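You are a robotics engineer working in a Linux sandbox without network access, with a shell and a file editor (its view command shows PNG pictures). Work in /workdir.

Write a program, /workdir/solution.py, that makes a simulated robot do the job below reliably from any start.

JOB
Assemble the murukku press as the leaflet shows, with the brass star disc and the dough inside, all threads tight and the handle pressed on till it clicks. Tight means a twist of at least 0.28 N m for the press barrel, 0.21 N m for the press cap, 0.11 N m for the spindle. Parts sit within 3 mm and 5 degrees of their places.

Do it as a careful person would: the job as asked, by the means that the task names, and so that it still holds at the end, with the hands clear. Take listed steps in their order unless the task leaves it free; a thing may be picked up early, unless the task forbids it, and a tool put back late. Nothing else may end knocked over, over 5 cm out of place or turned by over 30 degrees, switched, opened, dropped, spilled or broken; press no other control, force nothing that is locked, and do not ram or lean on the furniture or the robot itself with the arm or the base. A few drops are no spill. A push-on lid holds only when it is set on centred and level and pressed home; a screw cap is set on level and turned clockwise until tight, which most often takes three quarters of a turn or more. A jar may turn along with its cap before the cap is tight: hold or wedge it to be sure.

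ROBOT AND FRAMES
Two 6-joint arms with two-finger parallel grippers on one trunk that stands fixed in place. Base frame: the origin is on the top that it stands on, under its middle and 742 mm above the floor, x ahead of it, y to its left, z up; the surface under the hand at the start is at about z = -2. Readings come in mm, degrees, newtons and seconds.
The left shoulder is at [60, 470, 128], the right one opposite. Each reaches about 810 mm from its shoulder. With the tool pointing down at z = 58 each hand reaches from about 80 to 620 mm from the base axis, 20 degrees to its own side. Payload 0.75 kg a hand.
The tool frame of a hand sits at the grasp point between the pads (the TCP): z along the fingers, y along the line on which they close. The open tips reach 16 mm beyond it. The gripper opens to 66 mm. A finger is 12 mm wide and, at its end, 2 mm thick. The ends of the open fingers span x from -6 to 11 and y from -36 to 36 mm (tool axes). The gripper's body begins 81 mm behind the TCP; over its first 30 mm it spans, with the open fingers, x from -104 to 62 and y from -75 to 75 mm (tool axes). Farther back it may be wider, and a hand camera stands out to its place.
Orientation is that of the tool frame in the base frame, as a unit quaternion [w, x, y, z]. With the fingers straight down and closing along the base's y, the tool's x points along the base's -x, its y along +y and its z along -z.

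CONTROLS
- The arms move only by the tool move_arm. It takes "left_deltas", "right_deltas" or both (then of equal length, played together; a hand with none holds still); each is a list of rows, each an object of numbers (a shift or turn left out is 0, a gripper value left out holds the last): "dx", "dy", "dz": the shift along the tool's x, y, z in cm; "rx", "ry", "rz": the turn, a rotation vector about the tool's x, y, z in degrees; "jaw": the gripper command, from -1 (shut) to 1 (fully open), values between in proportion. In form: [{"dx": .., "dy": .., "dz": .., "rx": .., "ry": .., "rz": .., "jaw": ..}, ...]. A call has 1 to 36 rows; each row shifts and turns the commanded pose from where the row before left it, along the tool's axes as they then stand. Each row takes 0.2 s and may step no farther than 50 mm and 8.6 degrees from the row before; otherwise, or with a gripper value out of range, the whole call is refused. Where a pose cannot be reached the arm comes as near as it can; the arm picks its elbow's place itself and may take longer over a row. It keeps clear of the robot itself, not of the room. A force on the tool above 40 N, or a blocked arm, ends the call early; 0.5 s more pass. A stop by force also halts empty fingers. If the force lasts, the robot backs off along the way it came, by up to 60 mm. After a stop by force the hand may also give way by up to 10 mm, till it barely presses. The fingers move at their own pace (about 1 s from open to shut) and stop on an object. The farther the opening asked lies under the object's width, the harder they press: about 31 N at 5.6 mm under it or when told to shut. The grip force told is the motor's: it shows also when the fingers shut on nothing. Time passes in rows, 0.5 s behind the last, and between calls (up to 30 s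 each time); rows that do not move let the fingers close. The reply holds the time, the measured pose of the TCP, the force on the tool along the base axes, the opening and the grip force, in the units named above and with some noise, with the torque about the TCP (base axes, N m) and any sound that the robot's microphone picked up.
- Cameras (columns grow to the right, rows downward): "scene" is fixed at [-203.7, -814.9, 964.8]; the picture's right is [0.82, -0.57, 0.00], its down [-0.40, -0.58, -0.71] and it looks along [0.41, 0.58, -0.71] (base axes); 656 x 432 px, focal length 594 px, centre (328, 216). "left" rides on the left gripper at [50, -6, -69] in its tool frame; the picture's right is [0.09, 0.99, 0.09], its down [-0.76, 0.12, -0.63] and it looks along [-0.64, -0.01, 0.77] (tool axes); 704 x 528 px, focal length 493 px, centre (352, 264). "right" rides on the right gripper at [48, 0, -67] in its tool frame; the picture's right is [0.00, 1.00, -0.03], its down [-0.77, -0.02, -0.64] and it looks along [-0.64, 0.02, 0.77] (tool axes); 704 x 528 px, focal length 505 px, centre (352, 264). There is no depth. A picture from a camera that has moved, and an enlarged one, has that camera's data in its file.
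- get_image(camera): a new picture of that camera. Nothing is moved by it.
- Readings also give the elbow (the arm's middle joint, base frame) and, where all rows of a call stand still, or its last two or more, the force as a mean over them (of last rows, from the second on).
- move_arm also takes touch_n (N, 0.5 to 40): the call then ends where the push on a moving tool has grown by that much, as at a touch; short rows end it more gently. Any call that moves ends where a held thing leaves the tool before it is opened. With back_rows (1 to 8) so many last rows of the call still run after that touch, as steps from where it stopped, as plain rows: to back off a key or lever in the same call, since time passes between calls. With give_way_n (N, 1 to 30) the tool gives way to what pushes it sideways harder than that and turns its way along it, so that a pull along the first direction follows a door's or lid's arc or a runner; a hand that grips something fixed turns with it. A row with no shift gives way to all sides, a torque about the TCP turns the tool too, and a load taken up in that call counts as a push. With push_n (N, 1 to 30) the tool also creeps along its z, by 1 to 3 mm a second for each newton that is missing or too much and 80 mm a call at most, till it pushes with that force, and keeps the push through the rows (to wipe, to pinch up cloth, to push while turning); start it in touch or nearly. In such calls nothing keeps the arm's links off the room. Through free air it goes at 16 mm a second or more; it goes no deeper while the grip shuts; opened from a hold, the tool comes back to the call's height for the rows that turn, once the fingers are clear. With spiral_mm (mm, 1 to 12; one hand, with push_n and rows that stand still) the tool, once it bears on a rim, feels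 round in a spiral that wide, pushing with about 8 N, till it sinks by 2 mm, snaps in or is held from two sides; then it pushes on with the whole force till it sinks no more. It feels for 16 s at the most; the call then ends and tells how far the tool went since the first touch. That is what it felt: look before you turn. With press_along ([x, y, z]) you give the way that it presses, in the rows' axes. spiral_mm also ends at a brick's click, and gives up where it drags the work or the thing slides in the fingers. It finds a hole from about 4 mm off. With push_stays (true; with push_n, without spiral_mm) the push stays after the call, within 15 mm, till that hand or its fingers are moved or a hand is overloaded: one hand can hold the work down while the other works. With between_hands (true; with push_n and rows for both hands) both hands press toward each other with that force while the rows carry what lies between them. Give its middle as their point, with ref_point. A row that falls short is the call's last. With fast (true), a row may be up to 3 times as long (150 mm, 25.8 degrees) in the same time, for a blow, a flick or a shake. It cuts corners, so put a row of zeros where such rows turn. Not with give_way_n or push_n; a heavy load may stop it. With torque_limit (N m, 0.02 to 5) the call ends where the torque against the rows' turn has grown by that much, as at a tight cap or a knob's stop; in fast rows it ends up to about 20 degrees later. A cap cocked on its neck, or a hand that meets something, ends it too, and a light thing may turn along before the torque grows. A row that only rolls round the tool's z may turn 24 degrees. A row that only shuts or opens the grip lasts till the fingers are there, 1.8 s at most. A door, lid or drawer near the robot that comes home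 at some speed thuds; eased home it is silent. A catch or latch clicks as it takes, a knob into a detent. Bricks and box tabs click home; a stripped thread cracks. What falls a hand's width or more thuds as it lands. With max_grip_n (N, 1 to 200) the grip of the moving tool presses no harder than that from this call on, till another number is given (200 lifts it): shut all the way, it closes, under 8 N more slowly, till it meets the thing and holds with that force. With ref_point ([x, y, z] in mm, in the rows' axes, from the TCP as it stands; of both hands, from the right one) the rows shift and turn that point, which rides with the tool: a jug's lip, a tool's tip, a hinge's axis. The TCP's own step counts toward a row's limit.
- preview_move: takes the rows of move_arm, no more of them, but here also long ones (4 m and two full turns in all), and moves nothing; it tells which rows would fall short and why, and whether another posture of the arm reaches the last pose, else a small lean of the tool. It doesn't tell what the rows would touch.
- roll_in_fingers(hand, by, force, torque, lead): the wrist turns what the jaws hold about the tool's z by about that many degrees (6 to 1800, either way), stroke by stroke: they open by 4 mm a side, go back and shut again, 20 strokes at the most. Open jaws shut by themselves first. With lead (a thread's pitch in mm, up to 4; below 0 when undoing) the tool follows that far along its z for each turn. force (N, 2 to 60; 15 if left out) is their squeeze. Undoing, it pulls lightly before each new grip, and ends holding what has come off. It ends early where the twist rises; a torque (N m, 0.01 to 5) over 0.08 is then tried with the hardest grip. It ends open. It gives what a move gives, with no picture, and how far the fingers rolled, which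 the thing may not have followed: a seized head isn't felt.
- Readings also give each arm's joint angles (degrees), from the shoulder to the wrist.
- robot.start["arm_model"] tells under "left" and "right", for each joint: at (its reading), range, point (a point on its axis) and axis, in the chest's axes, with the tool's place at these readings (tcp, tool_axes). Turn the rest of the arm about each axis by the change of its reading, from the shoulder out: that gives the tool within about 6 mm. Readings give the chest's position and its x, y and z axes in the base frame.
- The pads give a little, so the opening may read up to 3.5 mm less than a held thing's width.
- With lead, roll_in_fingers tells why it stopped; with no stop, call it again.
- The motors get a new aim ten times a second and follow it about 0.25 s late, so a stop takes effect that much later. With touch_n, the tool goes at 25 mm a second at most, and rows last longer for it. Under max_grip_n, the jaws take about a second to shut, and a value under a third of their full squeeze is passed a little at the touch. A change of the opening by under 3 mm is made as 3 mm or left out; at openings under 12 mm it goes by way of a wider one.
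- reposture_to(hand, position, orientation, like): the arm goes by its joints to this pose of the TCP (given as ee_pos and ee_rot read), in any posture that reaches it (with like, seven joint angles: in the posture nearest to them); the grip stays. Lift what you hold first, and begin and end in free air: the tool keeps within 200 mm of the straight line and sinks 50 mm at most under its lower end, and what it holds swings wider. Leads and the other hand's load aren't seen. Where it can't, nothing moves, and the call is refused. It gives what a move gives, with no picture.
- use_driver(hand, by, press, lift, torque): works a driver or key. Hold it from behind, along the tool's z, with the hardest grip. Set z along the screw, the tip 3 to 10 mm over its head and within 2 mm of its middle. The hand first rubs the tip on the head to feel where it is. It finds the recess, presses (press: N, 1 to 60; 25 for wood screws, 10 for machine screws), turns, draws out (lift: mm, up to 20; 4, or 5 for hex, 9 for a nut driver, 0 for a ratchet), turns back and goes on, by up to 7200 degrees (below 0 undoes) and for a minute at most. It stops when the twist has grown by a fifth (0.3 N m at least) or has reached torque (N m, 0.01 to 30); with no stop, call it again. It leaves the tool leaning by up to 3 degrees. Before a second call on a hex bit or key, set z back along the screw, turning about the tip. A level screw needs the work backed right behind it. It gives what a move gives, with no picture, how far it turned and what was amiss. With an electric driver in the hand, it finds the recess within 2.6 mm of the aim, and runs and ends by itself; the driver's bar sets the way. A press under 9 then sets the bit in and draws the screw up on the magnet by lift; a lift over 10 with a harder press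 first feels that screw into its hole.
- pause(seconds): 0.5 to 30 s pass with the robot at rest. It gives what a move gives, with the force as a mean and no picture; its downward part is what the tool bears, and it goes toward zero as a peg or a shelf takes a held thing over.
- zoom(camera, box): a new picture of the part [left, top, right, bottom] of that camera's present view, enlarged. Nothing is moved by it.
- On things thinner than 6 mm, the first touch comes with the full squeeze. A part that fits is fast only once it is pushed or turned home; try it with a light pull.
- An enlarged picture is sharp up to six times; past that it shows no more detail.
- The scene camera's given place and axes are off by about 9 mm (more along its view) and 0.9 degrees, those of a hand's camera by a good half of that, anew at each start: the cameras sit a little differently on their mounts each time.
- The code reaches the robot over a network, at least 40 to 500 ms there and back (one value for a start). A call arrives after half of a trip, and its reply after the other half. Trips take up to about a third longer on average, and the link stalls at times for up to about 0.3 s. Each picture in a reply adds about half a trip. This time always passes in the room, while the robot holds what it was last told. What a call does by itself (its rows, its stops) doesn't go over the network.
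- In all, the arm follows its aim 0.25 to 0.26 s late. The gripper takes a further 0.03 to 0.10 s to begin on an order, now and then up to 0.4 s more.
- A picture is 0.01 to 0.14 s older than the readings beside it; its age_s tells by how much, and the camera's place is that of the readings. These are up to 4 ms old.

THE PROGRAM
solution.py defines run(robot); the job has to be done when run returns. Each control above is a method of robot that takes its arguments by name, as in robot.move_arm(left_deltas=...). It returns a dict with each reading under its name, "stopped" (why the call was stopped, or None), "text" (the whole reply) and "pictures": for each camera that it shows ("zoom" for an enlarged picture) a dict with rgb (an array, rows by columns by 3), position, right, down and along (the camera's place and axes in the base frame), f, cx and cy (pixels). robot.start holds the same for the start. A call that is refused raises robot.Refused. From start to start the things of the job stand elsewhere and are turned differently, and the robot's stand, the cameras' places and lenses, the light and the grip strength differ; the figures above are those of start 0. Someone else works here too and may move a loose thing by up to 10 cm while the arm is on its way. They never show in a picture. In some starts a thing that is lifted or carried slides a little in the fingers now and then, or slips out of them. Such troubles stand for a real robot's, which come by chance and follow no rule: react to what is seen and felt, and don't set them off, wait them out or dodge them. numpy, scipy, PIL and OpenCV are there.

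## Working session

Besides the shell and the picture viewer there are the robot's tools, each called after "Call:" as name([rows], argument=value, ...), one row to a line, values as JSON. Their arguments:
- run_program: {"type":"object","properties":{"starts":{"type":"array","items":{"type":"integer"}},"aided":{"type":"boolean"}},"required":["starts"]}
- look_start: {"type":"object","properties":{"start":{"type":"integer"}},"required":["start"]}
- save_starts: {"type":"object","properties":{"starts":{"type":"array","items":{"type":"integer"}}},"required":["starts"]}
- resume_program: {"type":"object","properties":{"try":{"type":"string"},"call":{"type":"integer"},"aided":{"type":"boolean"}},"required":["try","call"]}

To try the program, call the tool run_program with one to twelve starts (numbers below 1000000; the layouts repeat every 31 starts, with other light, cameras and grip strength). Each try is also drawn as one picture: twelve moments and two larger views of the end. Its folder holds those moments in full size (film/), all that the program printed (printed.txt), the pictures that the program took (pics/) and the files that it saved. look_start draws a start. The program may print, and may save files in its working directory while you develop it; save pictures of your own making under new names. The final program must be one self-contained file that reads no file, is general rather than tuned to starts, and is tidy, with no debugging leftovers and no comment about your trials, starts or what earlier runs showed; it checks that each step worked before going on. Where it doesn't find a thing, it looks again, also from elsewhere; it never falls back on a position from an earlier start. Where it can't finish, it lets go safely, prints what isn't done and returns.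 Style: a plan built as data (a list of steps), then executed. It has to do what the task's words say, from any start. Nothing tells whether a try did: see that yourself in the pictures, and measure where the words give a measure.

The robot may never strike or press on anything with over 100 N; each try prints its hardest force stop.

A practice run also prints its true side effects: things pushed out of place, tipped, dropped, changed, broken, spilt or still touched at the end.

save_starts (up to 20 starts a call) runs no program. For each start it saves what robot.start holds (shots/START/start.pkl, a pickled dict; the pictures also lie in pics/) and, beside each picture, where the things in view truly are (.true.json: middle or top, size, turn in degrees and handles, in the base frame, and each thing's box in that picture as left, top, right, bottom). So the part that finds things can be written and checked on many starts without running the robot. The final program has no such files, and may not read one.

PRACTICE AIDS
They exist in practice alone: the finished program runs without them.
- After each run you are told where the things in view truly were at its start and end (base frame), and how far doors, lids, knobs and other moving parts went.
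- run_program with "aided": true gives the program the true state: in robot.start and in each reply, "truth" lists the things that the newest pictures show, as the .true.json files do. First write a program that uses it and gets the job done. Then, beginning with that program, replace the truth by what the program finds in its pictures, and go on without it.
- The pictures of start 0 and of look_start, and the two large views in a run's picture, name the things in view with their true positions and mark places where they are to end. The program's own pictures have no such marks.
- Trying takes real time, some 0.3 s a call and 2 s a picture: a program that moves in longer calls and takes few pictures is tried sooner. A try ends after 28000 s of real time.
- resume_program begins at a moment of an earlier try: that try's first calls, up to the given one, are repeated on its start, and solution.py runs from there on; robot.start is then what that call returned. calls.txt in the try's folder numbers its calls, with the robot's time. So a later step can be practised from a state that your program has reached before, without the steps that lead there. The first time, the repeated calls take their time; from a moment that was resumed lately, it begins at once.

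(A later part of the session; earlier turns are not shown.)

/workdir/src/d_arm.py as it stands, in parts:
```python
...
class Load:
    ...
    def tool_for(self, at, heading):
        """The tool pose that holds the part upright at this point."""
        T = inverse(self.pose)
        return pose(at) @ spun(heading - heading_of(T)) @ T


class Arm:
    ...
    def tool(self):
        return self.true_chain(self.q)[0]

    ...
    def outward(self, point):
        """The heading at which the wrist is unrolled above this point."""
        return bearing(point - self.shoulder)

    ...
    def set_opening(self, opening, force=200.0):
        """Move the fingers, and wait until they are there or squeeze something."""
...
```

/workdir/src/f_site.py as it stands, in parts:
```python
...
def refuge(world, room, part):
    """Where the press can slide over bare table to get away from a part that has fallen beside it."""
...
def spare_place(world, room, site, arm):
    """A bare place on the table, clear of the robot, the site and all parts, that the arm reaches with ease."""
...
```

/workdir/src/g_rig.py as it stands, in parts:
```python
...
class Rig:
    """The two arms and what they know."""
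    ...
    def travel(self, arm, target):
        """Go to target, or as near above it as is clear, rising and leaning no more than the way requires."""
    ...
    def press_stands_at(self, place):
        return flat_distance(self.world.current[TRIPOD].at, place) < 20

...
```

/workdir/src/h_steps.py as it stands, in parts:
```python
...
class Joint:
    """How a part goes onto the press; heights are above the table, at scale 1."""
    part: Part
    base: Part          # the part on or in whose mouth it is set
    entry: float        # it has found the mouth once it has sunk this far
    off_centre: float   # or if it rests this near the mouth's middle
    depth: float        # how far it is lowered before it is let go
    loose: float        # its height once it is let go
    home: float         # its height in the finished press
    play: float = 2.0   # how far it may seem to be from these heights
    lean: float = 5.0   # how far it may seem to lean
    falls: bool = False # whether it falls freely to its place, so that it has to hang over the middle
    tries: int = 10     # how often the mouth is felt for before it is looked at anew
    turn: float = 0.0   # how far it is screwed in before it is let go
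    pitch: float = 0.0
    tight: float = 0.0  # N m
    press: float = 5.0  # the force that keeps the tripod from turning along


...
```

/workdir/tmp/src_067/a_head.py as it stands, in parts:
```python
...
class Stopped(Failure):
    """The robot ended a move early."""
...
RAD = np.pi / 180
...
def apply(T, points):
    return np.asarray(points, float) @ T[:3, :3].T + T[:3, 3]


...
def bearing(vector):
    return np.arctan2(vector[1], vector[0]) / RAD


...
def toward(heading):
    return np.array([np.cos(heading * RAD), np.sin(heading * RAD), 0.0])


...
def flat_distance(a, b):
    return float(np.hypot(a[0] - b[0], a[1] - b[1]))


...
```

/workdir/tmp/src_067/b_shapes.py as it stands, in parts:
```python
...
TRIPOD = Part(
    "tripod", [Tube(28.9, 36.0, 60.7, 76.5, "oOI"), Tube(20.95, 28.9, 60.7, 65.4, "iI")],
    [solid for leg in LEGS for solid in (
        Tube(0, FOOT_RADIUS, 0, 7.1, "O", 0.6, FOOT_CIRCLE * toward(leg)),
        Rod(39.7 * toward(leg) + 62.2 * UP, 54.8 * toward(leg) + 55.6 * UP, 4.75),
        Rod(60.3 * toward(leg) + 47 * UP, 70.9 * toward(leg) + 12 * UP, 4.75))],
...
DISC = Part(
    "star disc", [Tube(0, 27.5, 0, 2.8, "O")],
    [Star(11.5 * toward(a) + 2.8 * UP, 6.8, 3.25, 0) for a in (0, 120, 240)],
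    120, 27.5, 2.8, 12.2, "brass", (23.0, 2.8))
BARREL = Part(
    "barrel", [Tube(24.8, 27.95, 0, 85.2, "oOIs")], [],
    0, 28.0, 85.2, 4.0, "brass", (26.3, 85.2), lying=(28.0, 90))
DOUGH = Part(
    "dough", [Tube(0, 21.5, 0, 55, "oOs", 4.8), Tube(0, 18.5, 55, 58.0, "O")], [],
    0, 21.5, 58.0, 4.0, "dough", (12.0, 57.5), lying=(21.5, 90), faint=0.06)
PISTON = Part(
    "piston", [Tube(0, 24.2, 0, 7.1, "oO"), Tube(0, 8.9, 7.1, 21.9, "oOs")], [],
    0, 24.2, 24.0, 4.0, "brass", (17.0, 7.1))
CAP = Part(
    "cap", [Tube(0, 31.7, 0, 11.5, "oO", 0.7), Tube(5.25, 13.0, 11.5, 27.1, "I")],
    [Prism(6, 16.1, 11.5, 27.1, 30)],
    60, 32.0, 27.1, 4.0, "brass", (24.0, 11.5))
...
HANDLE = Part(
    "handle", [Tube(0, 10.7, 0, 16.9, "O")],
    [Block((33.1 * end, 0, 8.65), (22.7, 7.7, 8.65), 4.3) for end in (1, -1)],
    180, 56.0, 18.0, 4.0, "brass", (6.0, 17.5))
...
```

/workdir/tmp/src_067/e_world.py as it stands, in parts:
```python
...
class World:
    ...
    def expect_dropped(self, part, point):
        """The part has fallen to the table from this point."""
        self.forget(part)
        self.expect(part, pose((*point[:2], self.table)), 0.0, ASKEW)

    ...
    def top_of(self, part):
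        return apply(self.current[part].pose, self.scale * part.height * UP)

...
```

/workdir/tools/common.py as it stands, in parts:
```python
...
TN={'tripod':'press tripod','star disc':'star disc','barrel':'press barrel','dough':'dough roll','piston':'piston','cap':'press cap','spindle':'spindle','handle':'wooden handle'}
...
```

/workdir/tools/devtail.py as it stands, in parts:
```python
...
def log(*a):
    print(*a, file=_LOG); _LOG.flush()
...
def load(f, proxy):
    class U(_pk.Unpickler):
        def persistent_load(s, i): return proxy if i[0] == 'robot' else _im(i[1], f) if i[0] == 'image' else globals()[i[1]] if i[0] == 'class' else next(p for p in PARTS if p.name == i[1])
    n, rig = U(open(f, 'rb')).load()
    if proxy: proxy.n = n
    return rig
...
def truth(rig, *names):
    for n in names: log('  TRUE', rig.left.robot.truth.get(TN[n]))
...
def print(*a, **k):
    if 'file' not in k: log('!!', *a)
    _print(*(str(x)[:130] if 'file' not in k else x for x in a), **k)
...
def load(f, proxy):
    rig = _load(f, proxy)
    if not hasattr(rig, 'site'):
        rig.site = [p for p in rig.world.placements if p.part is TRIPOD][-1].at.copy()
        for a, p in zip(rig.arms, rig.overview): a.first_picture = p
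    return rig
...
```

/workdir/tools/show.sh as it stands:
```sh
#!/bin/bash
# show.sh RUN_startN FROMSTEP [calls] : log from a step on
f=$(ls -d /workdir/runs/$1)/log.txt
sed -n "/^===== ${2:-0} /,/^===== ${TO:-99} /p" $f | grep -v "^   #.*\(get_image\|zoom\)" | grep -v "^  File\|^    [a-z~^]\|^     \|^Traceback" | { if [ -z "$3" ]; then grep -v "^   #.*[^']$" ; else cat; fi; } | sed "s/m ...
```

```bash
cd /workdir && sed -i 's/    falls: bool = False # whether/    falls: bool = False  # whether/' src/h_steps.py && cat >> tools/devtail.py <<'EOF'
_rel = Rig.release
def _re(self, arm, grip):
    L = arm.load
    def off():
        T = arm.robot.truth
        return (np.subtract(T['dough roll']['centre'], T['press barrel']['centre']), T['dough roll']['tilt']) if 'dough roll' in T else ''
    if L and L.part is DOUGH and BARREL in self.world.mounted:
        log('  DOUGHREL believed', apply(arm.tool, L.middle) - self.world.top_of(BARREL), (arm.tool @ L.pose)[:2, 2] / RAD, 'true', off())
    _rel(self, arm, grip)
_ins2 = Rig.inspect
def _i2(self, part, *a):
    r = _ins2(self, part, *a); T = self.left.robot.truth
    if part is DOUGH and T: log('  DOUGHEND', np.subtract(T['dough roll']['centre'], T['press barrel']['centre']))
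    return r
Rig.inspect = _i2
Rig.release = _re
_sp = Rig.slide_press
def _s(self, place):
    if not self.press_stands_at(place): log('  SLIDE', self.world.current[TRIPOD].at, place)
    return _sp(self, place)
Rig.slide_press = _s
EOF
cat > dev/drop2.py <<'EOF'

import random as _rd
_offer = offer
_DROPPED = set()
def offer(rig, arm, joint):
    part = joint.part
    if not _DROPPED: _rd.seed(int(1e5 * rig.world.scale)); _DROPPED.add(_rd.choice((DISC, DISC, PISTON, CAP)))
    if part in (DISC, PISTON, CAP, HANDLE) and part not in _DROPPED:
        _DROPPED.add(part)
        at = apply(arm.tool, arm.load.foot); top = max((rig.world.top_of(o) for o in rig.world.mounted), key=lambda p: p[2])
        far = flat_distance(at, top); near = _rd.random() < 0.5
        d = _rd.uniform(55, 90) if near else _rd.uniform(100, far - 10)
        place = top + d * toward(bearing(at - top))
        if not near: place[2] = at[2] + 20
        rig.travel(arm, arm.load.tool_for(place, arm.outward(place)))
        arm.set_opening(66); arm.robot.pause(seconds=1); arm.set_opening(0); arm.robot.get_image(camera='scene'); arm.robot.get_image(camera=arm.side)
        t = arm.robot.truth[TN[part.name]]
        log('SABOTAGE', part.name, round(d), arm.tool[:3, 3], 'lies', t['centre'], t['tilt'], round(flat_distance(np.array(t['centre']), top)))
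        raise Stopped('sabotage')
    return _offer(rig, arm, joint)
_print0 = _print
def _print(*a, **k):
    if 'file' in k or 'sabotage' not in str(a[0]): _print0(*a, **k)
EOF
python tools/build.py dev script=dev/drop2.py && cat > tmp/t.py <<'EOF'
exec(open('/workdir/tools/ck.py').read())
for r in ('84','88','90'):
    rig=load(f'062_start{r}/ck_*_s5*'); w=rig.world
    for a in range(0,360,60):
        w.expect_dropped(PISTON, rig.site+50*toward(a)); p=refuge(w,rig.room,PISTON)
        print(r,a,np.round(p-rig.site),round(flat_distance(p,w.current[PISTON].at)),end=' | ')
    print(spare_place(w,rig.room,rig.site,rig.right))
EOF
python tmp/t.py
```

```text
{}
84 0 [-28. -69.  -0.] 104 | 84 60 [-16. -72.  -0.] 122 | 84 120 [62. 21. -0.] 90 | 84 180 [66. -3. -0.] 116 | 84 240 [-4. 67. -0.] 112 | 84 300 [ 8. 66. -0.] 110 | [ 308.  -160.    -1.7]
88 0 [-52. -51.  -0.] 115 | 88 60 [-44. -60.  -0.] 124 | 88 120 [ 70. -18.  -0.] 113 | 88 180 [ 70. -18.  -0.] 121 | 88 240 [-23.  60.  -0.] 103 | 88 300 [-11.  63.  -0.] 112 | [ 328.   -160.     -2.63]
90 0 [-41. -64.  -1.] 111 | 90 60 [-41. -64.  -1.] 126 | 90 120 [ 74. -11.  -1.] 113 | 90 180 [ 73. -23.  -1.] 125 | 90 240 [ 4. 59. -1.] 107 | 90 300 [17. 58. -1.] 102 | [ 312.   -120.     -0.65]
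```

Call:
run_program(starts=[108,109,110,111,112,113,114,115,116,117], aided=true)

```text
start 108: the program ran to its end; ended at 1152 s after 685 calls; force stops 0; side effects: none; picture: runs/068_start108/film.png
truly, at the start (base frame, mm): press tripod middle [353.0, -91.0, 28.0], turned 41.0 degrees; star disc middle [271.0, 166.0, 5.0], turned -69.0 degrees; dough roll middle [356.0, 295.0, 23.0], turned 139.0 degrees; press barrel middle [381.0, 208.0, 36.0], turned -159.0 degrees; press cap middle [382.0, -337.0, 8.0], turned 164.0 degrees; spindle middle [370.0, -404.0, 42.0], turned -76.0 degrees; wooden handle middle [294.0, -395.0, 4.0], turned -84.0 degrees; disc tray middle [326.0, 227.0, -3.0], turned -79.0 degrees; murukku press leaflet middle [587.0, -66.0, 124.0], turned -89.0 degrees; noodle disc middle [251.0, 267.0, 5.0], turned -79.0 degrees; spindle tray middle [326.0, -363.0, 8.0], turned -102.0 degrees
truly, at the end (base frame, mm): press tripod middle [177.0, -64.0, 28.0], turned -22.0 degrees; dough roll middle [172.0, -80.0, 82.0], turned 93.0 degrees; press barrel middle [171.0, -79.0, 97.0], turned 47.0 degrees; press cap middle [171.0, -79.0, 143.0], turned -80.0 degrees; spindle middle [171.0, -79.0, 177.0], turned 125.0 degrees; wooden handle middle [171.0, -79.0, 221.0], turned -109.0 degrees; noodle disc middle [252.0, 269.0, 5.0], turned -80.0 degrees; spindle tray middle [326.0, -363.0, 8.0], turned -102.0 degrees; disc tray middle [327.0, 228.0, -3.0], turned -80.0 degrees; napkin middle [303.0, -629.0, 14.0], its own corners [[304.0, -610.0, -8.0], [294.0, -729.0, 0.0], [331.0, -744.0, -8.0], [378.0, -511.0, -8.0]], 30% lying open; murukku press leaflet middle [587.0, -66.0, 124.0], turned -89.0 degrees
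set the cap on the barrel: stopped in row 5 (right hand): the held thing left the tool; the commanded pose is now the measured one
ok 685 calls; real 1730 s

start 109: the program ran to its end; ended at 1690 s after 884 calls; force stops 0; side effects: press piston was dropped, not set down; press handle was dropped, not set down; picture: runs/068_start109/film.png
truly, at the start (base frame, mm): press tripod middle [312.0, 29.0, 35.0], turned -8.0 degrees; star disc middle [212.0, 238.0, 10.0], turned 90.0 degrees; dough roll middle [369.0, 322.0, 30.0], turned 106.0 degrees; press barrel middle [367.0, 221.0, 44.0], turned -47.0 degrees; press cap middle [403.0, -250.0, 14.0], turned 100.0 degrees; spindle middle [396.0, -343.0, 51.0], turned 91.0 degrees; wooden handle middle [271.0, -352.0, 9.0], turned 35.0 degrees; spindle tray middle [338.0, -293.0, 13.0], turned -83.0 degrees; disc tray middle [288.0, 278.0, 2.0], turned -93.0 degrees; murukku press leaflet middle [579.0, 12.0, 128.0], turned -85.0 degrees; noodle disc middle [216.0, 330.0, 10.0], turned -93.0 degrees
truly, at the end (base frame, mm): press tripod middle [120.0, -68.0, 35.0], turned 67.0 degrees; dough roll middle [136.0, -75.0, 97.0], turned 104.0 degrees; piston middle [137.0, -75.0, 139.0], turned -96.0 degrees; press barrel middle [137.0, -75.0, 111.0], turned 134.0 degrees; press cap middle [137.0, -75.0, 163.0], turned 15.0 degrees; spindle middle [137.0, -75.0, 203.0], turned 23.0 degrees; wooden handle middle [137.0, -75.0, 251.0], turned 79.0 degrees; noodle disc middle [216.0, 330.0, 10.0], turned -93.0 degrees; spindle tray middle [338.0, -293.0, 13.0], turned -83.0 degrees; disc tray middle [288.0, 278.0, 2.0], turned -93.0 degrees; napkin middle [327.0, -579.0, 18.0],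 its own corners [[327.0, -560.0, -4.0], [323.0, -679.0, 4.0], [361.0, -693.0, -4.0], [395.0, -457.0, -4.0]], 30% lying open
lay the piston on the dough: the press has been moved
set the handle on the spindle: the press has been moved
ok 884 calls; real 2234 s

start 110: the program ran to its end; ended at 1677 s after 880 calls; force stops 3, the hardest at 55 N; side effects: press handle was dropped, not set down; picture: runs/068_start110/film.png
truly, at the start (base frame, mm): press tripod middle [216.0, -23.0, 33.0], turned 43.0 degrees; star disc middle [172.0, 233.0, 6.0], turned -88.0 degrees; dough roll middle [296.0, 330.0, 27.0], turned -138.0 degrees; piston middle [202.0, -261.0, 10.0], turned 134.0 degrees; press barrel middle [317.0, 225.0, 41.0], turned -109.0 degrees; press cap middle [377.0, -212.0, 11.0], turned -105.0 degrees; spindle middle [395.0, -330.0, 48.0], turned -157.0 degrees; wooden handle middle [247.0, -360.0, 6.0], turned 49.0 degrees; murukku press leaflet middle [539.0, -3.0, 125.0], turned -86.0 degrees; disc tray middle [246.0, 275.0, -1.0], turned -90.0 degrees; noodle disc middle [175.0, 322.0, 6.0], turned -90.0 degrees; spindle tray middle [305.0, -295.0, 11.0], turned -75.0 degrees
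truly, at the end (base frame, mm): press tripod middle [124.0, -60.0, 33.0], turned 51.0 degrees; dough roll middle [139.0, -72.0, 95.0], turned -121.0 degrees; press barrel middle [139.0, -72.0, 110.0], turned -88.0 degrees; press cap middle [139.0, -72.0, 161.0], turned -57.0 degrees; spindle middle [139.0, -72.0, 202.0], turned 106.0 degrees; wooden handle middle [139.0, -72.0, 250.0], turned -102.0 degrees; spindle tray middle [269.0, -273.0, 11.0], turned -62.0 degrees; disc tray middle [246.0, 275.0, -1.0], turned -90.0 degrees; noodle disc middle [175.0, 322.0, 6.0], turned -90.0 degrees; napkin middle [334.0, -606.0, 16.0], its own corners [[333.0, -588.0, -7.0], [335.0, -707.0, 1.0], [373.0, -719.0, -7.0], [397.0, -482.0, -7.0]], 30% lying open; murukku press leaflet middle [539.0, -3.0, 125.0], turned -86.0 degrees
set the handle on the spindle: stopped in row 2 (right hand): the force on the tool passed its limit at 48 N (the readings are fro
set the handle on the spindle: stopped in row 2 (right hand): the force on the tool passed its limit at 48 N (the readings are fro
set the handle on the spindle: stopped in row 2 (right hand): the force on the tool passed its limit at 55 N (the readings are fro
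set the handle on the spindle: the handle sits askew in the fingers
set the handle on the spindle: the press has been moved
ok 880 calls; real 2322 s

start 111: the program ran to its end; ended at 435 s after 168 calls; force stops 0; side effects: none; picture: runs/068_start111/film.png
truly, at the start (base frame, mm): press tripod middle [286.0, -121.0, 32.0], turned -176.0 degrees; star disc middle [116.0, 183.0, 8.0], turned 91.0 degrees; dough roll middle [204.0, 312.0, 27.0], turned 168.0 degrees; piston middle [238.0, -333.0, 11.0], turned -60.0 degrees; press barrel middle [260.0, 198.0, 40.0], turned 86.0 degrees; press cap middle [398.0, -322.0, 12.0], turned 176.0 degrees; spindle middle [383.0, -409.0, 46.0], turned -87.0 degrees; wooden handle middle [278.0, -422.0, 8.0], turned 126.0 degrees; murukku press leaflet middle [532.0, -45.0, 128.0], turned -81.0 degrees; disc tray middle [171.0, 247.0, 1.0], turned -77.0 degrees; spindle tray middle [326.0, -376.0, 12.0], turned -84.0 degrees; noodle disc middle [96.0, 280.0, 8.0], turned -77.0 degrees
truly, at the end (base frame, mm): press tripod middle [177.0, -88.0, 32.0], turned -118.0 degrees; star disc middle [86.0, -14.0, -3.0], turned 88.0 degrees; dough roll middle [204.0, 312.0, 27.0], turned 168.0 degrees; piston middle [238.0, -333.0, 11.0], turned -60.0 degrees; press barrel middle [260.0, 198.0, 40.0], turned 86.0 degrees; press cap middle [398.0, -322.0, 12.0], turned 176.0 degrees; spindle middle [383.0, -409.0, 46.0], turned -87.0 degrees; wooden handle middle [278.0, -422.0, 8.0], turned 126.0 degrees; spindle tray middle [326.0, -376.0, 12.0], turned -84.0 degrees; disc tray middle [171.0, 247.0, 1.0], turned -77.0 degrees; noodle disc middle [96.0, 280.0, 8.0], turned -77.0 degrees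; napkin middle [340.0, -632.0, 18.0], its own corners [[338.0, -613.0, -4.0], [347.0, -732.0, 4.0], [385.0, -742.0, -4.0], [395.0, -504.0, -4.0]], 30% lying open; murukku press leaflet middle [532.0, -45.0, 128.0], turned -81.0 degrees
lay the star disc into the ring: the right hand has fallen short
lay the star disc into the ring: the right hand has fallen short
lay the star disc into the ring: the right hand has fallen short
lay the star disc into the ring: the right hand has fallen short
lay the star disc into the ring: the right hand has fallen short
lay the star disc into the ring: the right hand has fallen short
lay the star disc into the ring: the right hand has fallen short
Not done: lay the star disc into the ring

start 112: the program ran to its end; ended at 1616 s after 838 calls; force stops 0; side effects: press piston was dropped, not set down; press handle was dropped, not set down; picture: runs/068_start112/film.png
truly, at the start (base frame, mm): press tripod middle [358.0, -22.0, 27.0], turned 108.0 degrees; star disc middle [188.0, 195.0, 5.0], turned 137.0 degrees; dough roll middle [250.0, 343.0, 23.0], turned -16.0 degrees; piston middle [230.0, -297.0, 6.0], turned 20.0 degrees; press barrel middle [291.0, 263.0, 35.0], turned -161.0 degrees; press cap middle [364.0, -287.0, 7.0], turned 85.0 degrees; spindle middle [358.0, -379.0, 41.0], turned 19.0 degrees; wooden handle middle [246.0, -388.0, 3.0], turned 136.0 degrees; disc tray middle [223.0, 265.0, -3.0], turned -63.0 degrees; noodle disc middle [144.0, 279.0, 5.0], turned -63.0 degrees; murukku press leaflet middle [549.0, 24.0, 124.0], turned -84.0 degrees; spindle tray middle [305.0, -330.0, 7.0], turned -83.0 degrees
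truly, at the end (base frame, mm): press tripod middle [153.0, -75.0, 27.0], turned 163.0 degrees; dough roll middle [156.0, -61.0, 82.0], turned -131.0 degrees; press barrel middle [158.0, -59.0, 96.0], turned -35.0 degrees; press cap middle [158.0, -59.0, 143.0], turned -12.0 degrees; spindle middle [158.0, -59.0, 177.0], turned 150.0 degrees; wooden handle middle [359.0, -27.0, 1.0], turned 18.0 degrees; spindle tray middle [305.0, -330.0, 7.0], turned -83.0 degrees; disc tray middle [223.0, 265.0, -3.0], turned -63.0 degrees; noodle disc middle [144.0, 279.0, 5.0], turned -63.0 degrees; napkin middle [341.0, -606.0, 14.0], its own corners [[340.0, -587.0, -9.0], [342.0, -706.0, -1.0], [380.0, -718.0, -9.0], [404.0, -481.0, -9.0]], 30% lying open; murukku press leaflet middle [549.0, 24.0, 124.0], turned -84.0 degrees
screw the barrel tight: the barrel no longer stands between the fingers
lay the piston on the dough: the press has been moved
set the handle on the spindle: the fingers have missed the handle
set the handle on the spindle: the fingers have missed the handle
set the handle on the spindle: the fingers have missed the handle
set the handle on the spindle: the fingers do not get round the handle
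set the handle on the spindle: the fingers do not get round the handle
set the handle on the spindle: the fingers do not get round the handle
set the handle on the spindle: the fingers do not get round the handle
Not done: set the handle on the spindle

start 113: the program ran to its end; ended at 1902 s after 779 calls; force stops 0; side effects: none; picture: runs/068_start113/film.png
truly, at the start (base frame, mm): press tripod middle [369.0, -39.0, 40.0], turned -173.0 degrees; star disc middle [200.0, 182.0, 12.0], turned 109.0 degrees; dough roll middle [347.0, 267.0, 33.0], turned 6.0 degrees; piston middle [210.0, -281.0, 15.0], turned -173.0 degrees; press barrel middle [345.0, 200.0, 48.0], turned -9.0 degrees; press cap middle [371.0, -246.0, 17.0], turned -65.0 degrees; spindle middle [389.0, -354.0, 55.0], turned 156.0 degrees; disc tray middle [268.0, 235.0, 4.0], turned -84.0 degrees; murukku press leaflet middle [560.0, -99.0, 131.0], turned -87.0 degrees; noodle disc middle [189.0, 274.0, 12.0], turned -84.0 degrees; spindle tray middle [300.0, -309.0, 16.0], turned -81.0 degrees
truly, at the end (base frame, mm): press tripod middle [165.0, -100.0, 40.0], turned -124.0 degrees; dough roll middle [149.0, -90.0, 103.0], turned -36.0 degrees; press barrel middle [149.0, -89.0, 118.0], turned 3.0 degrees; press cap middle [149.0, -89.0, 171.0], turned 89.0 degrees; spindle middle [149.0, -89.0, 212.0], turned -44.0 degrees; wooden handle middle [229.0, -359.0, 14.0], turned 134.0 degrees; spindle tray middle [300.0, -309.0, 16.0], turned -81.0 degrees; noodle disc middle [189.0, 274.0, 12.0], turned -84.0 degrees; disc tray middle [268.0, 235.0, 4.0], turned -84.0 degrees; napkin middle [279.0, -629.0, 21.0], its own corners [[280.0, -610.0, -1.0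], [269.0, -729.0, 6.0], [306.0, -744.0, -1.0], [355.0, -512.0, -1.0]], 30% lying open; murukku press leaflet middle [560.0, -99.0, 131.0], turned -87.0 degrees
set the handle on the spindle: the handle is not to be seen
set the handle on the spindle: the handle is not to be seen
set the handle on the spindle: the handle is not to be seen
set the handle on the spindle: the handle is not to be seen
set the handle on the spindle: the handle is not to be seen
set the handle on the spindle: the handle is not to be seen
set the handle on the spindle: the handle is not to be seen
Not done: set the handle on the spindle

start 114: the program ran to its end; ended at 1414 s after 797 calls; force stops 0; side effects: none; picture: runs/068_start114/film.png
truly, at the start (base frame, mm): press tripod middle [193.0, -42.0, 33.0], turned -177.0 degrees; star disc middle [139.0, 171.0, 5.0], turned 108.0 degrees; dough roll middle [265.0, 300.0, 26.0], turned -147.0 degrees; piston middle [220.0, -190.0, 8.0], turned -148.0 degrees; press barrel middle [286.0, 201.0, 41.0], turned -132.0 degrees; press cap middle [364.0, -174.0, 10.0], turned -73.0 degrees; spindle middle [375.0, -285.0, 48.0], turned 98.0 degrees; wooden handle middle [251.0, -320.0, 5.0], turned 167.0 degrees; murukku press leaflet middle [516.0, 30.0, 124.0], turned -80.0 degrees; disc tray middle [201.0, 236.0, -3.0], turned -81.0 degrees; spindle tray middle [285.0, -242.0, 9.0], turned -79.0 degrees; noodle disc middle [120.0, 275.0, 5.0], turned -81.0 degrees
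truly, at the end (base frame, mm): press tripod middle [126.0, -79.0, 33.0], turned 146.0 degrees; dough roll middle [137.0, -64.0, 96.0], turned -117.0 degrees; press barrel middle [137.0, -63.0, 111.0], turned -21.0 degrees; press cap middle [137.0, -63.0, 164.0], turned 136.0 degrees; spindle middle [137.0, -63.0, 206.0], turned 8.0 degrees; wooden handle middle [137.0, -63.0, 255.0], turned -102.0 degrees; spindle tray middle [285.0, -242.0, 9.0], turned -79.0 degrees; disc tray middle [201.0, 236.0, -3.0], turned -81.0 degrees; noodle disc middle [120.0, 275.0, 5.0], turned -81.0 degrees; napkin middle [319.0, -528.0, 14.0], its own corners [[317.0, -509.0, -8.0], [326.0, -628.0, -1.0], [364.0, -637.0, -8.0], [374.0, -400.0, -8.0]], 30% lying open; murukku press leaflet middle [516.0, 30.0, 124.0], turned -80.0 degrees
lay the piston on the dough: the press has been moved
set the cap on the barrel: stopped in row 8 (right hand): the held thing left the tool; the commanded pose is now the measured one
set the spindle into the cap: stopped in row 5 (right hand): the held thing left the tool; the commanded pose is now the measured 
set the spindle into the cap: stopped in row 5 (right hand): the held thing left the tool; the commanded pose is now the measured 
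ok 797 calls; real 1952 s

start 115: the program ran to its end; ended at 1140 s after 540 calls; force stops 0; side effects: none; picture: runs/068_start115/film.png
truly, at the start (base frame, mm): press tripod middle [382.0, -92.0, 40.0], turned -153.0 degrees; star disc middle [186.0, 140.0, 12.0], turned 111.0 degrees; dough roll middle [278.0, 287.0, 34.0], turned -40.0 degrees; piston middle [291.0, -304.0, 16.0], turned -90.0 degrees; press barrel middle [309.0, 194.0, 48.0], turned 116.0 degrees; press cap middle [454.0, -249.0, 18.0], turned -21.0 degrees; spindle middle [471.0, -390.0, 56.0], turned 17.0 degrees; wooden handle middle [339.0, -394.0, 13.0], turned -161.0 degrees; disc tray middle [242.0, 215.0, 5.0], turned -74.0 degrees; spindle tray middle [380.0, -330.0, 17.0], turned -75.0 degrees; noodle disc middle [157.0, 245.0, 12.0], turned -74.0 degrees; murukku press leaflet middle [566.0, 29.0, 132.0], turned -77.0 degrees
truly, at the end (base frame, mm): press tripod middle [144.0, -103.0, 40.0], turned 178.0 degrees; dough roll middle [145.0, -86.0, 103.0], turned -142.0 degrees; piston middle [145.0, -84.0, 147.0], turned -51.0 degrees; press barrel middle [145.0, -84.0, 118.0], turned 18.0 degrees; press cap middle [236.0, -139.0, 14.0], turned 130.0 degrees; spindle middle [471.0, -390.0, 56.0], turned 17.0 degrees; wooden handle middle [339.0, -394.0, 13.0], turned -161.0 degrees; spindle tray middle [380.0, -330.0, 17.0], turned -75.0 degrees; disc tray middle [242.0, 215.0, 5.0], turned -74.0 degrees; noodle disc middle [157.0, 245.0, 12.0], turned -74.0 degrees; napkin middle [429.0, -626.0, 22.0], its own corners [[425.0, -608.0, 0.0], [442.0, -726.0, 8.0], [482.0, -733.0, 0.0], [475.0, -495.0, 0.0]], 30% lying open; murukku press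 leaflet middle [566.0, 29.0, 132.0], turned -77.0 degrees
set the cap on the barrel: the cap is not to be seen
set the cap on the barrel: the cap is not to be seen
set the cap on the barrel: the cap is not to be seen
set the cap on the barrel: the cap is not to be seen
set the cap on the barrel: the cap is not to be seen
set the cap on the barrel: the cap is not to be seen
set the cap on the barrel: the cap is not to be seen
Not done: set the cap on the barrel

start 116: the program ran to its end; ended at 1477 s after 647 calls; force stops 0; side effects: press cap was dropped, not set down; press piston was dropped, not set down; picture: runs/068_start116/film.png
truly, at the start (base frame, mm): press tripod middle [329.0, -37.0, 35.0], turned -134.0 degrees; star disc middle [198.0, 196.0, 9.0], turned -116.0 degrees; dough roll middle [334.0, 249.0, 29.0], turned -90.0 degrees; piston middle [220.0, -272.0, 12.0], turned -38.0 degrees; press barrel middle [302.0, 180.0, 43.0], turned -163.0 degrees; press cap middle [363.0, -266.0, 13.0], turned 21.0 degrees; spindle middle [374.0, -360.0, 49.0], turned 115.0 degrees; wooden handle middle [252.0, -366.0, 9.0], turned -175.0 degrees; disc tray middle [273.0, 228.0, 1.0], turned -103.0 degrees; noodle disc middle [220.0, 291.0, 9.0], turned -103.0 degrees; murukku press leaflet middle [551.0, 0.0, 128.0], turned -89.0 degrees; spindle tray middle [293.0, -311.0, 13.0], turned -85.0 degrees
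truly, at the end (base frame, mm): press tripod middle [184.0, -84.0, 35.0], turned -151.0 degrees; dough roll middle [176.0, -68.0, 95.0], turned -174.0 degrees; piston middle [175.0, -69.0, 137.0], turned 15.0 degrees; press barrel middle [175.0, -68.0, 109.0], turned -10.0 degrees; press cap middle [447.0, -285.0, 9.0], turned 148.0 degrees; spindle middle [374.0, -360.0, 49.0], turned 115.0 degrees; wooden handle middle [252.0, -366.0, 9.0], turned -175.0 degrees; spindle tray middle [293.0, -311.0, 13.0], turned -85.0 degrees; noodle disc middle [220.0, 291.0, 9.0], turned -103.0 degrees; disc tray middle [273.0, 228.0, 1.0], turned -103.0 degrees; napkin middle [274.0, -625.0, 18.0], its own corners [[275.0, -606.0, -4.0], [264.0, -725.0, 4.0], [301.0, -741.0, -4.0], [349.0, -508.0, -4.0]], 30% lying open; murukku press leaflet middle [556.0, 3.0, 128.0], turned -87.0 degrees
lay the piston on the dough: the press has been moved
set the cap on the barrel: the cap is not to be seen
set the cap on the barrel: the cap is not to be seen
set the cap on the barrel: the cap is not to be seen
set the cap on the barrel: the cap is not to be seen
set the cap on the barrel: the cap is not to be seen
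set the cap on the barrel: the cap is not to be seen
set the cap on the barrel: the cap is not to be seen
Not done: set the cap on the barrel

start 117: the program ran to its end; ended at 1332 s after 793 calls; force stops 0; side effects: none; picture: runs/068_start117/film.png
truly, at the start (base frame, mm): press tripod middle [361.0, -44.0, 29.0], turned -178.0 degrees; star disc middle [317.0, 146.0, 4.0], turned -94.0 degrees; dough roll middle [440.0, 276.0, 24.0], turned -44.0 degrees; press barrel middle [444.0, 189.0, 38.0], turned 0.0 degrees; press cap middle [416.0, -289.0, 8.0], turned 27.0 degrees; spindle middle [391.0, -403.0, 44.0], turned 27.0 degrees; wooden handle middle [276.0, -365.0, 4.0], turned 165.0 degrees; disc tray middle [373.0, 213.0, -3.0], turned -77.0 degrees; noodle disc middle [294.0, 243.0, 4.0], turned -77.0 degrees; spindle tray middle [333.0, -321.0, 8.0], turned -95.0 degrees; murukku press leaflet middle [626.0, -70.0, 123.0], turned -96.0 degrees
truly, at the end (base frame, mm): press tripod middle [148.0, -92.0, 29.0], turned 147.0 degrees; dough roll middle [440.0, 276.0, 24.0], turned -44.0 degrees; piston middle [251.0, -286.0, 7.0], turned 31.0 degrees; press barrel middle [158.0, -78.0, 103.0], turned -117.0 degrees; press cap middle [416.0, -289.0, 8.0], turned 27.0 degrees; spindle middle [391.0, -403.0, 44.0], turned 27.0 degrees; wooden handle middle [276.0, -365.0, 4.0], turned 165.0 degrees; spindle tray middle [333.0, -321.0, 8.0], turned -95.0 degrees; noodle disc middle [294.0, 243.0, 4.0], turned -77.0 degrees; disc tray middle [373.0, 213.0, -3.0], turned -77.0 degrees; napkin middle [267.0, -620.0, 13.0], its own corners [[270.0, -602.0, -9.0], [244.0, -718.0, -1.0], [279.0, -739.0, -9.0], [356.0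, -514.0, -9.0]], 30% lying open; murukku press leaflet middle [626.0, -70.0, 123.0], turned -96.0 degrees
stand the tripod within reach: the tripod has been moved
screw the barrel tight: the barrel no longer stands between the fingers
screw the barrel tight: the barrel is not screwed home
screw the barrel tight: the barrel is not screwed home
screw the barrel tight: the barrel is not screwed home
screw the barrel tight: the barrel is not screwed home
screw the barrel tight: the barrel is not screwed home
screw the barrel tight: the barrel is not screwed home
screw the barrel tight: the barrel is not screwed home
Not done: screw the barrel tight
```

```bash
cd /workdir && grep -h "SABOTAGE" runs/068_*/log.txt | cut -c10-110 | sort; for r in runs/068_*; do grep -h "DOUGHREL\|DOUGHEND" $r/log.txt | tr '\n' ' ' | sed 's/array//g; s/  */ /g'; echo; done; W=150 TO=4 tools/show.sh 068_start117 3 | grep -v "MOVED\|settled\|seen" | head -42
```

```text
cap 136 [ 238.57 -190.37   78.62] lies [237.0, -179.0, 21.0] 14 126
cap 137 [ 255.14 -186.24   70.32] lies [251.0, -183.0, 4.0] 0 132
cap 153 [ 265.03 -157.35   77.25] lies [269.0, -162.0, 17.0] 13 160
cap 233 [ 345.55 -163.45   72.69] lies [343.0, -167.0, 10.0] 0 231
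cap 240 [ 362.9  -201.42   72.01] lies [358.0, -203.0, 11.0] 0 238
cap 56 [ 194.67 -112.74  209.14] lies [236.0, -139.0, 14.0] 180 107
cap 75 [ 218.73 -122.51  200.53] lies [447.0, -285.0, 9.0] 180 354
handle 126 [ 215.27 -197.53  160.63] lies [295.0, -217.0, 0.0] 0 186
handle 145 [ 198.26 -192.44  180.04] lies [196.0, -200.0, 5.0] 0 150
handle 57 [ 171.19 -146.21  285.23] lies [229.0, -359.0, 14.0] 90 279
handle 67 [ 174.45 -121.52  242.03] lies [281.0, 3.0, 1.0] 90 141
handle 77 [ 172.17 -139.68  272.62] lies [173.0, -143.0, 5.0] 0 79
handle 82 [ 183.85 -156.94  273.95] lies [186.0, -189.0, 2.0] 0 111
piston 101 [ 208.55 -165.23  116.15] lies [206.0, -169.0, 8.0] 0 103
piston 172 [ 199.91 -251.69   75.46] lies [200.0, -252.0, 15.0] 0 171
piston 80 [ 180.02 -158.9   194.76] lies [187.0, -162.0, 8.0] 0 85
piston 81 [ 190.61 -144.11  183.2 ] lies [191.0, -146.0, 8.0] 0 81
piston 84 [ 188.74 -157.27  161.92] lies [192.0, -160.0, 2.0] 0 87
star disc 130 [237.09  26.3   59.23] lies [230.0, 33.0, -8.0] 0 129
star disc 131 [177.13  63.55  62.03] lies [181.0, 63.0, -8.0] 0 132
star disc 134 [166.1   48.6   68.23] lies [167.0, 48.0, 7.0] 12 135
star disc 184 [165.56 101.33  65.1 ] lies [162.0, 103.0, -6.0] 0 183
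star disc 61 [146.39 -18.47  97.4 ] lies [86.0, -14.0, -3.0] 180 98
star disc 65 [195.71  -7.3   93.76] lies [198.0, -3.0, -7.0] 0 71
 DOUGHREL believed [ 0.44 0.21 -6.74] [-0.07 0.08] true (([ 1., -1., 33.]), 0) DOUGHEND [ 1. -1. -13.] 
 DOUGHREL believed [-0.35 0.07 -8.92] [ 0.34 -0.19] true (([ 0., -1., 35.]), 0) DOUGHEND [ 1. -1. -14.] 
 DOUGHREL believed [ 0.26 -0.23 -8.02] [-0.03 0.27] true (([ 1., 0., 36.]), 0) DOUGHEND [ 1. 0. -14.] 

 DOUGHREL believed [ 0.27 -0.22 -5.83] [0.13 0.28] true (([ 0., -1., 34.]), 0) DOUGHEND [ -1. 1. -13.] 
 DOUGHREL believed [ 0.2 -0.29 -7.09] [0.03 0.06] true (([ 0., -1., 38.]), 0) DOUGHEND [ 0. -1. -15.] 
 DOUGHREL believed [-0.72 -0.06 -5.76] [0.11 0.02] true (([ 0., 0., 39.]), 0) DOUGHEND [ 1. 0. -14.] 
 DOUGHREL believed [-0.15 -0.23 -7.82] [-0.07 0.1 ] true (([ 0., -1., 37.]), 0) DOUGHEND [ 0. -2. -15.] 
 DOUGHREL believed [ 0.01 -0.48 -5.96] [-0.24 0.17] true (([ 1., -1., 37.]), 0) DOUGHEND [ -1. -1. -14.] 

===== 3 set the barrel into the ring
 LOAD barrel foot [23.81 .13 75.43] lean [-19.11 -.12] moved [0.39 -.29 .64] q .43 .99 2 vs truth (([6.07, -4.46, .92]), 1)
 LOAD barrel foot [23.76 .16 75.48] lean [-19.1 -.14] moved [-.05 .02 .04] q 1.0 1.0 2 vs truth (([5.91, -3.16, .91]), 1)
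 LOAD barrel foot [23.76 .15 75.48] lean [-19.1 -.13] moved [-. -.01 . ] q .99 .99 2 vs truth (([5.2 , -3.11, .36]), 0)
 DRIFT [0. .] [0] offset [0.26 -.94 5.55]
 DIP 7.6 [1.05 .61 -5.97]
 LOAD barrel foot [23.67 -.01 75.38] lean [-18.7 -.01] moved [-.09 -.15 -.1 ] q .98 .98 2 vs truth (([5.32, -3.65, .51]), 0)
 DRIFT [0. .] [0] offset [1.17 -.41 -.3 ]
 LANDED [1.17 -.41 -.3 ] next [0. .]
 LOAD barrel foot [23.62 -.04 75.4 ] lean [-18.64 .01] moved [-.06 -.03 .02] q .97 .97 2 vs truth (([4.97, -3.88, .33]), 0)
 DRIFT [0. .] [0] offset [-.14 -.88 6.53]
 DIP 8.5 [1.28 1.5 -6.72]
 LOAD barrel foot [22.8 .18 75.95] lean [-17.87 -.17] moved [-.81 .22 .55] q .98 .98 2 vs truth (([5.42, -3.34, .35]), 0)
 DRIFT [0. .] [0] offset [1.52 -.26 -.46]
 LANDED [1.52 -.26 -.46] next [0. .]
 LOAD barrel foot [22.53 .24 75.98] lean [-17.67 -.23] moved [-.27 .05 .03] q 1.0 1.0 2 vs truth (([5.2 , -3.44, .54]), 0)
 DRIFT [0. .] [0] offset [0.04 -1.25 5.73]
 DIP 7.7 [-.1 -1.4 -4.99]
 LOAD barrel foot [22.49 .28 75.96] lean [-17.65 -.26] moved [-.04 .05 -.02] q .99 .99 2 vs truth (([5.21, -2.94, .58]), 0)
 DRIFT [0. .] [0] offset [-. -2.68 .77]
 LANDED [-. -2.68 .77] next [0. .]
 LOAD barrel foot [22.32 .37 75.93] lean [-17.56 -.33] moved [-.17 .08 -.03] q 1.0 1.0 2 vs truth (([4.85, -2.91, .78]), 1)
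 DRIFT [0. .] [0] offset [0.59 -.5 4.98]
 DIP 7.0 [1.92 .66 -5.16]
 LOAD barrel foot [21.33 .39 76.51] lean [-16.72 -.34] moved [-.99 .02 .57] q 1.0 1.0 2 vs truth (([4.84, -3.01, .36]), 0)
 DRIFT [0. .] [0] offset [2.73 -.93 -.44]
 LANDED [2.73 -.93 -.44] next [0. .]
 LOAD barrel foot [21.19 .41 76.53] lean [-16.66 -.35] moved [-.14 .03 .02] q .99 .99 2 vs truth (([5.66, -2.75, .65]), 0)
 DRIFT [0. .] [0] offset [0.46 -.56 6.84]
 DIP 8.9 [-.13 -.2 -6.03]
 LOAD barrel foot [21.11 .42 76.52] lean [-16.59 -.35] moved [-.09 .01 -.01] q .99 .99 2 vs truth (([5.62, -3.29, .65]), 1)
 DRIFT [0. .] [0] offset [0.35 -.84 .84]
 INSPECT barrel proud .80 tilt 2.4 [158.72 -74.01 67.66] moved [0.53 .08] vs truth (([5.47, -2.5 , 1.62]), 3) tripod yaw 151.0
== checkpoint s3 203 real 703 s
===== 4 screw the barrel tight
```

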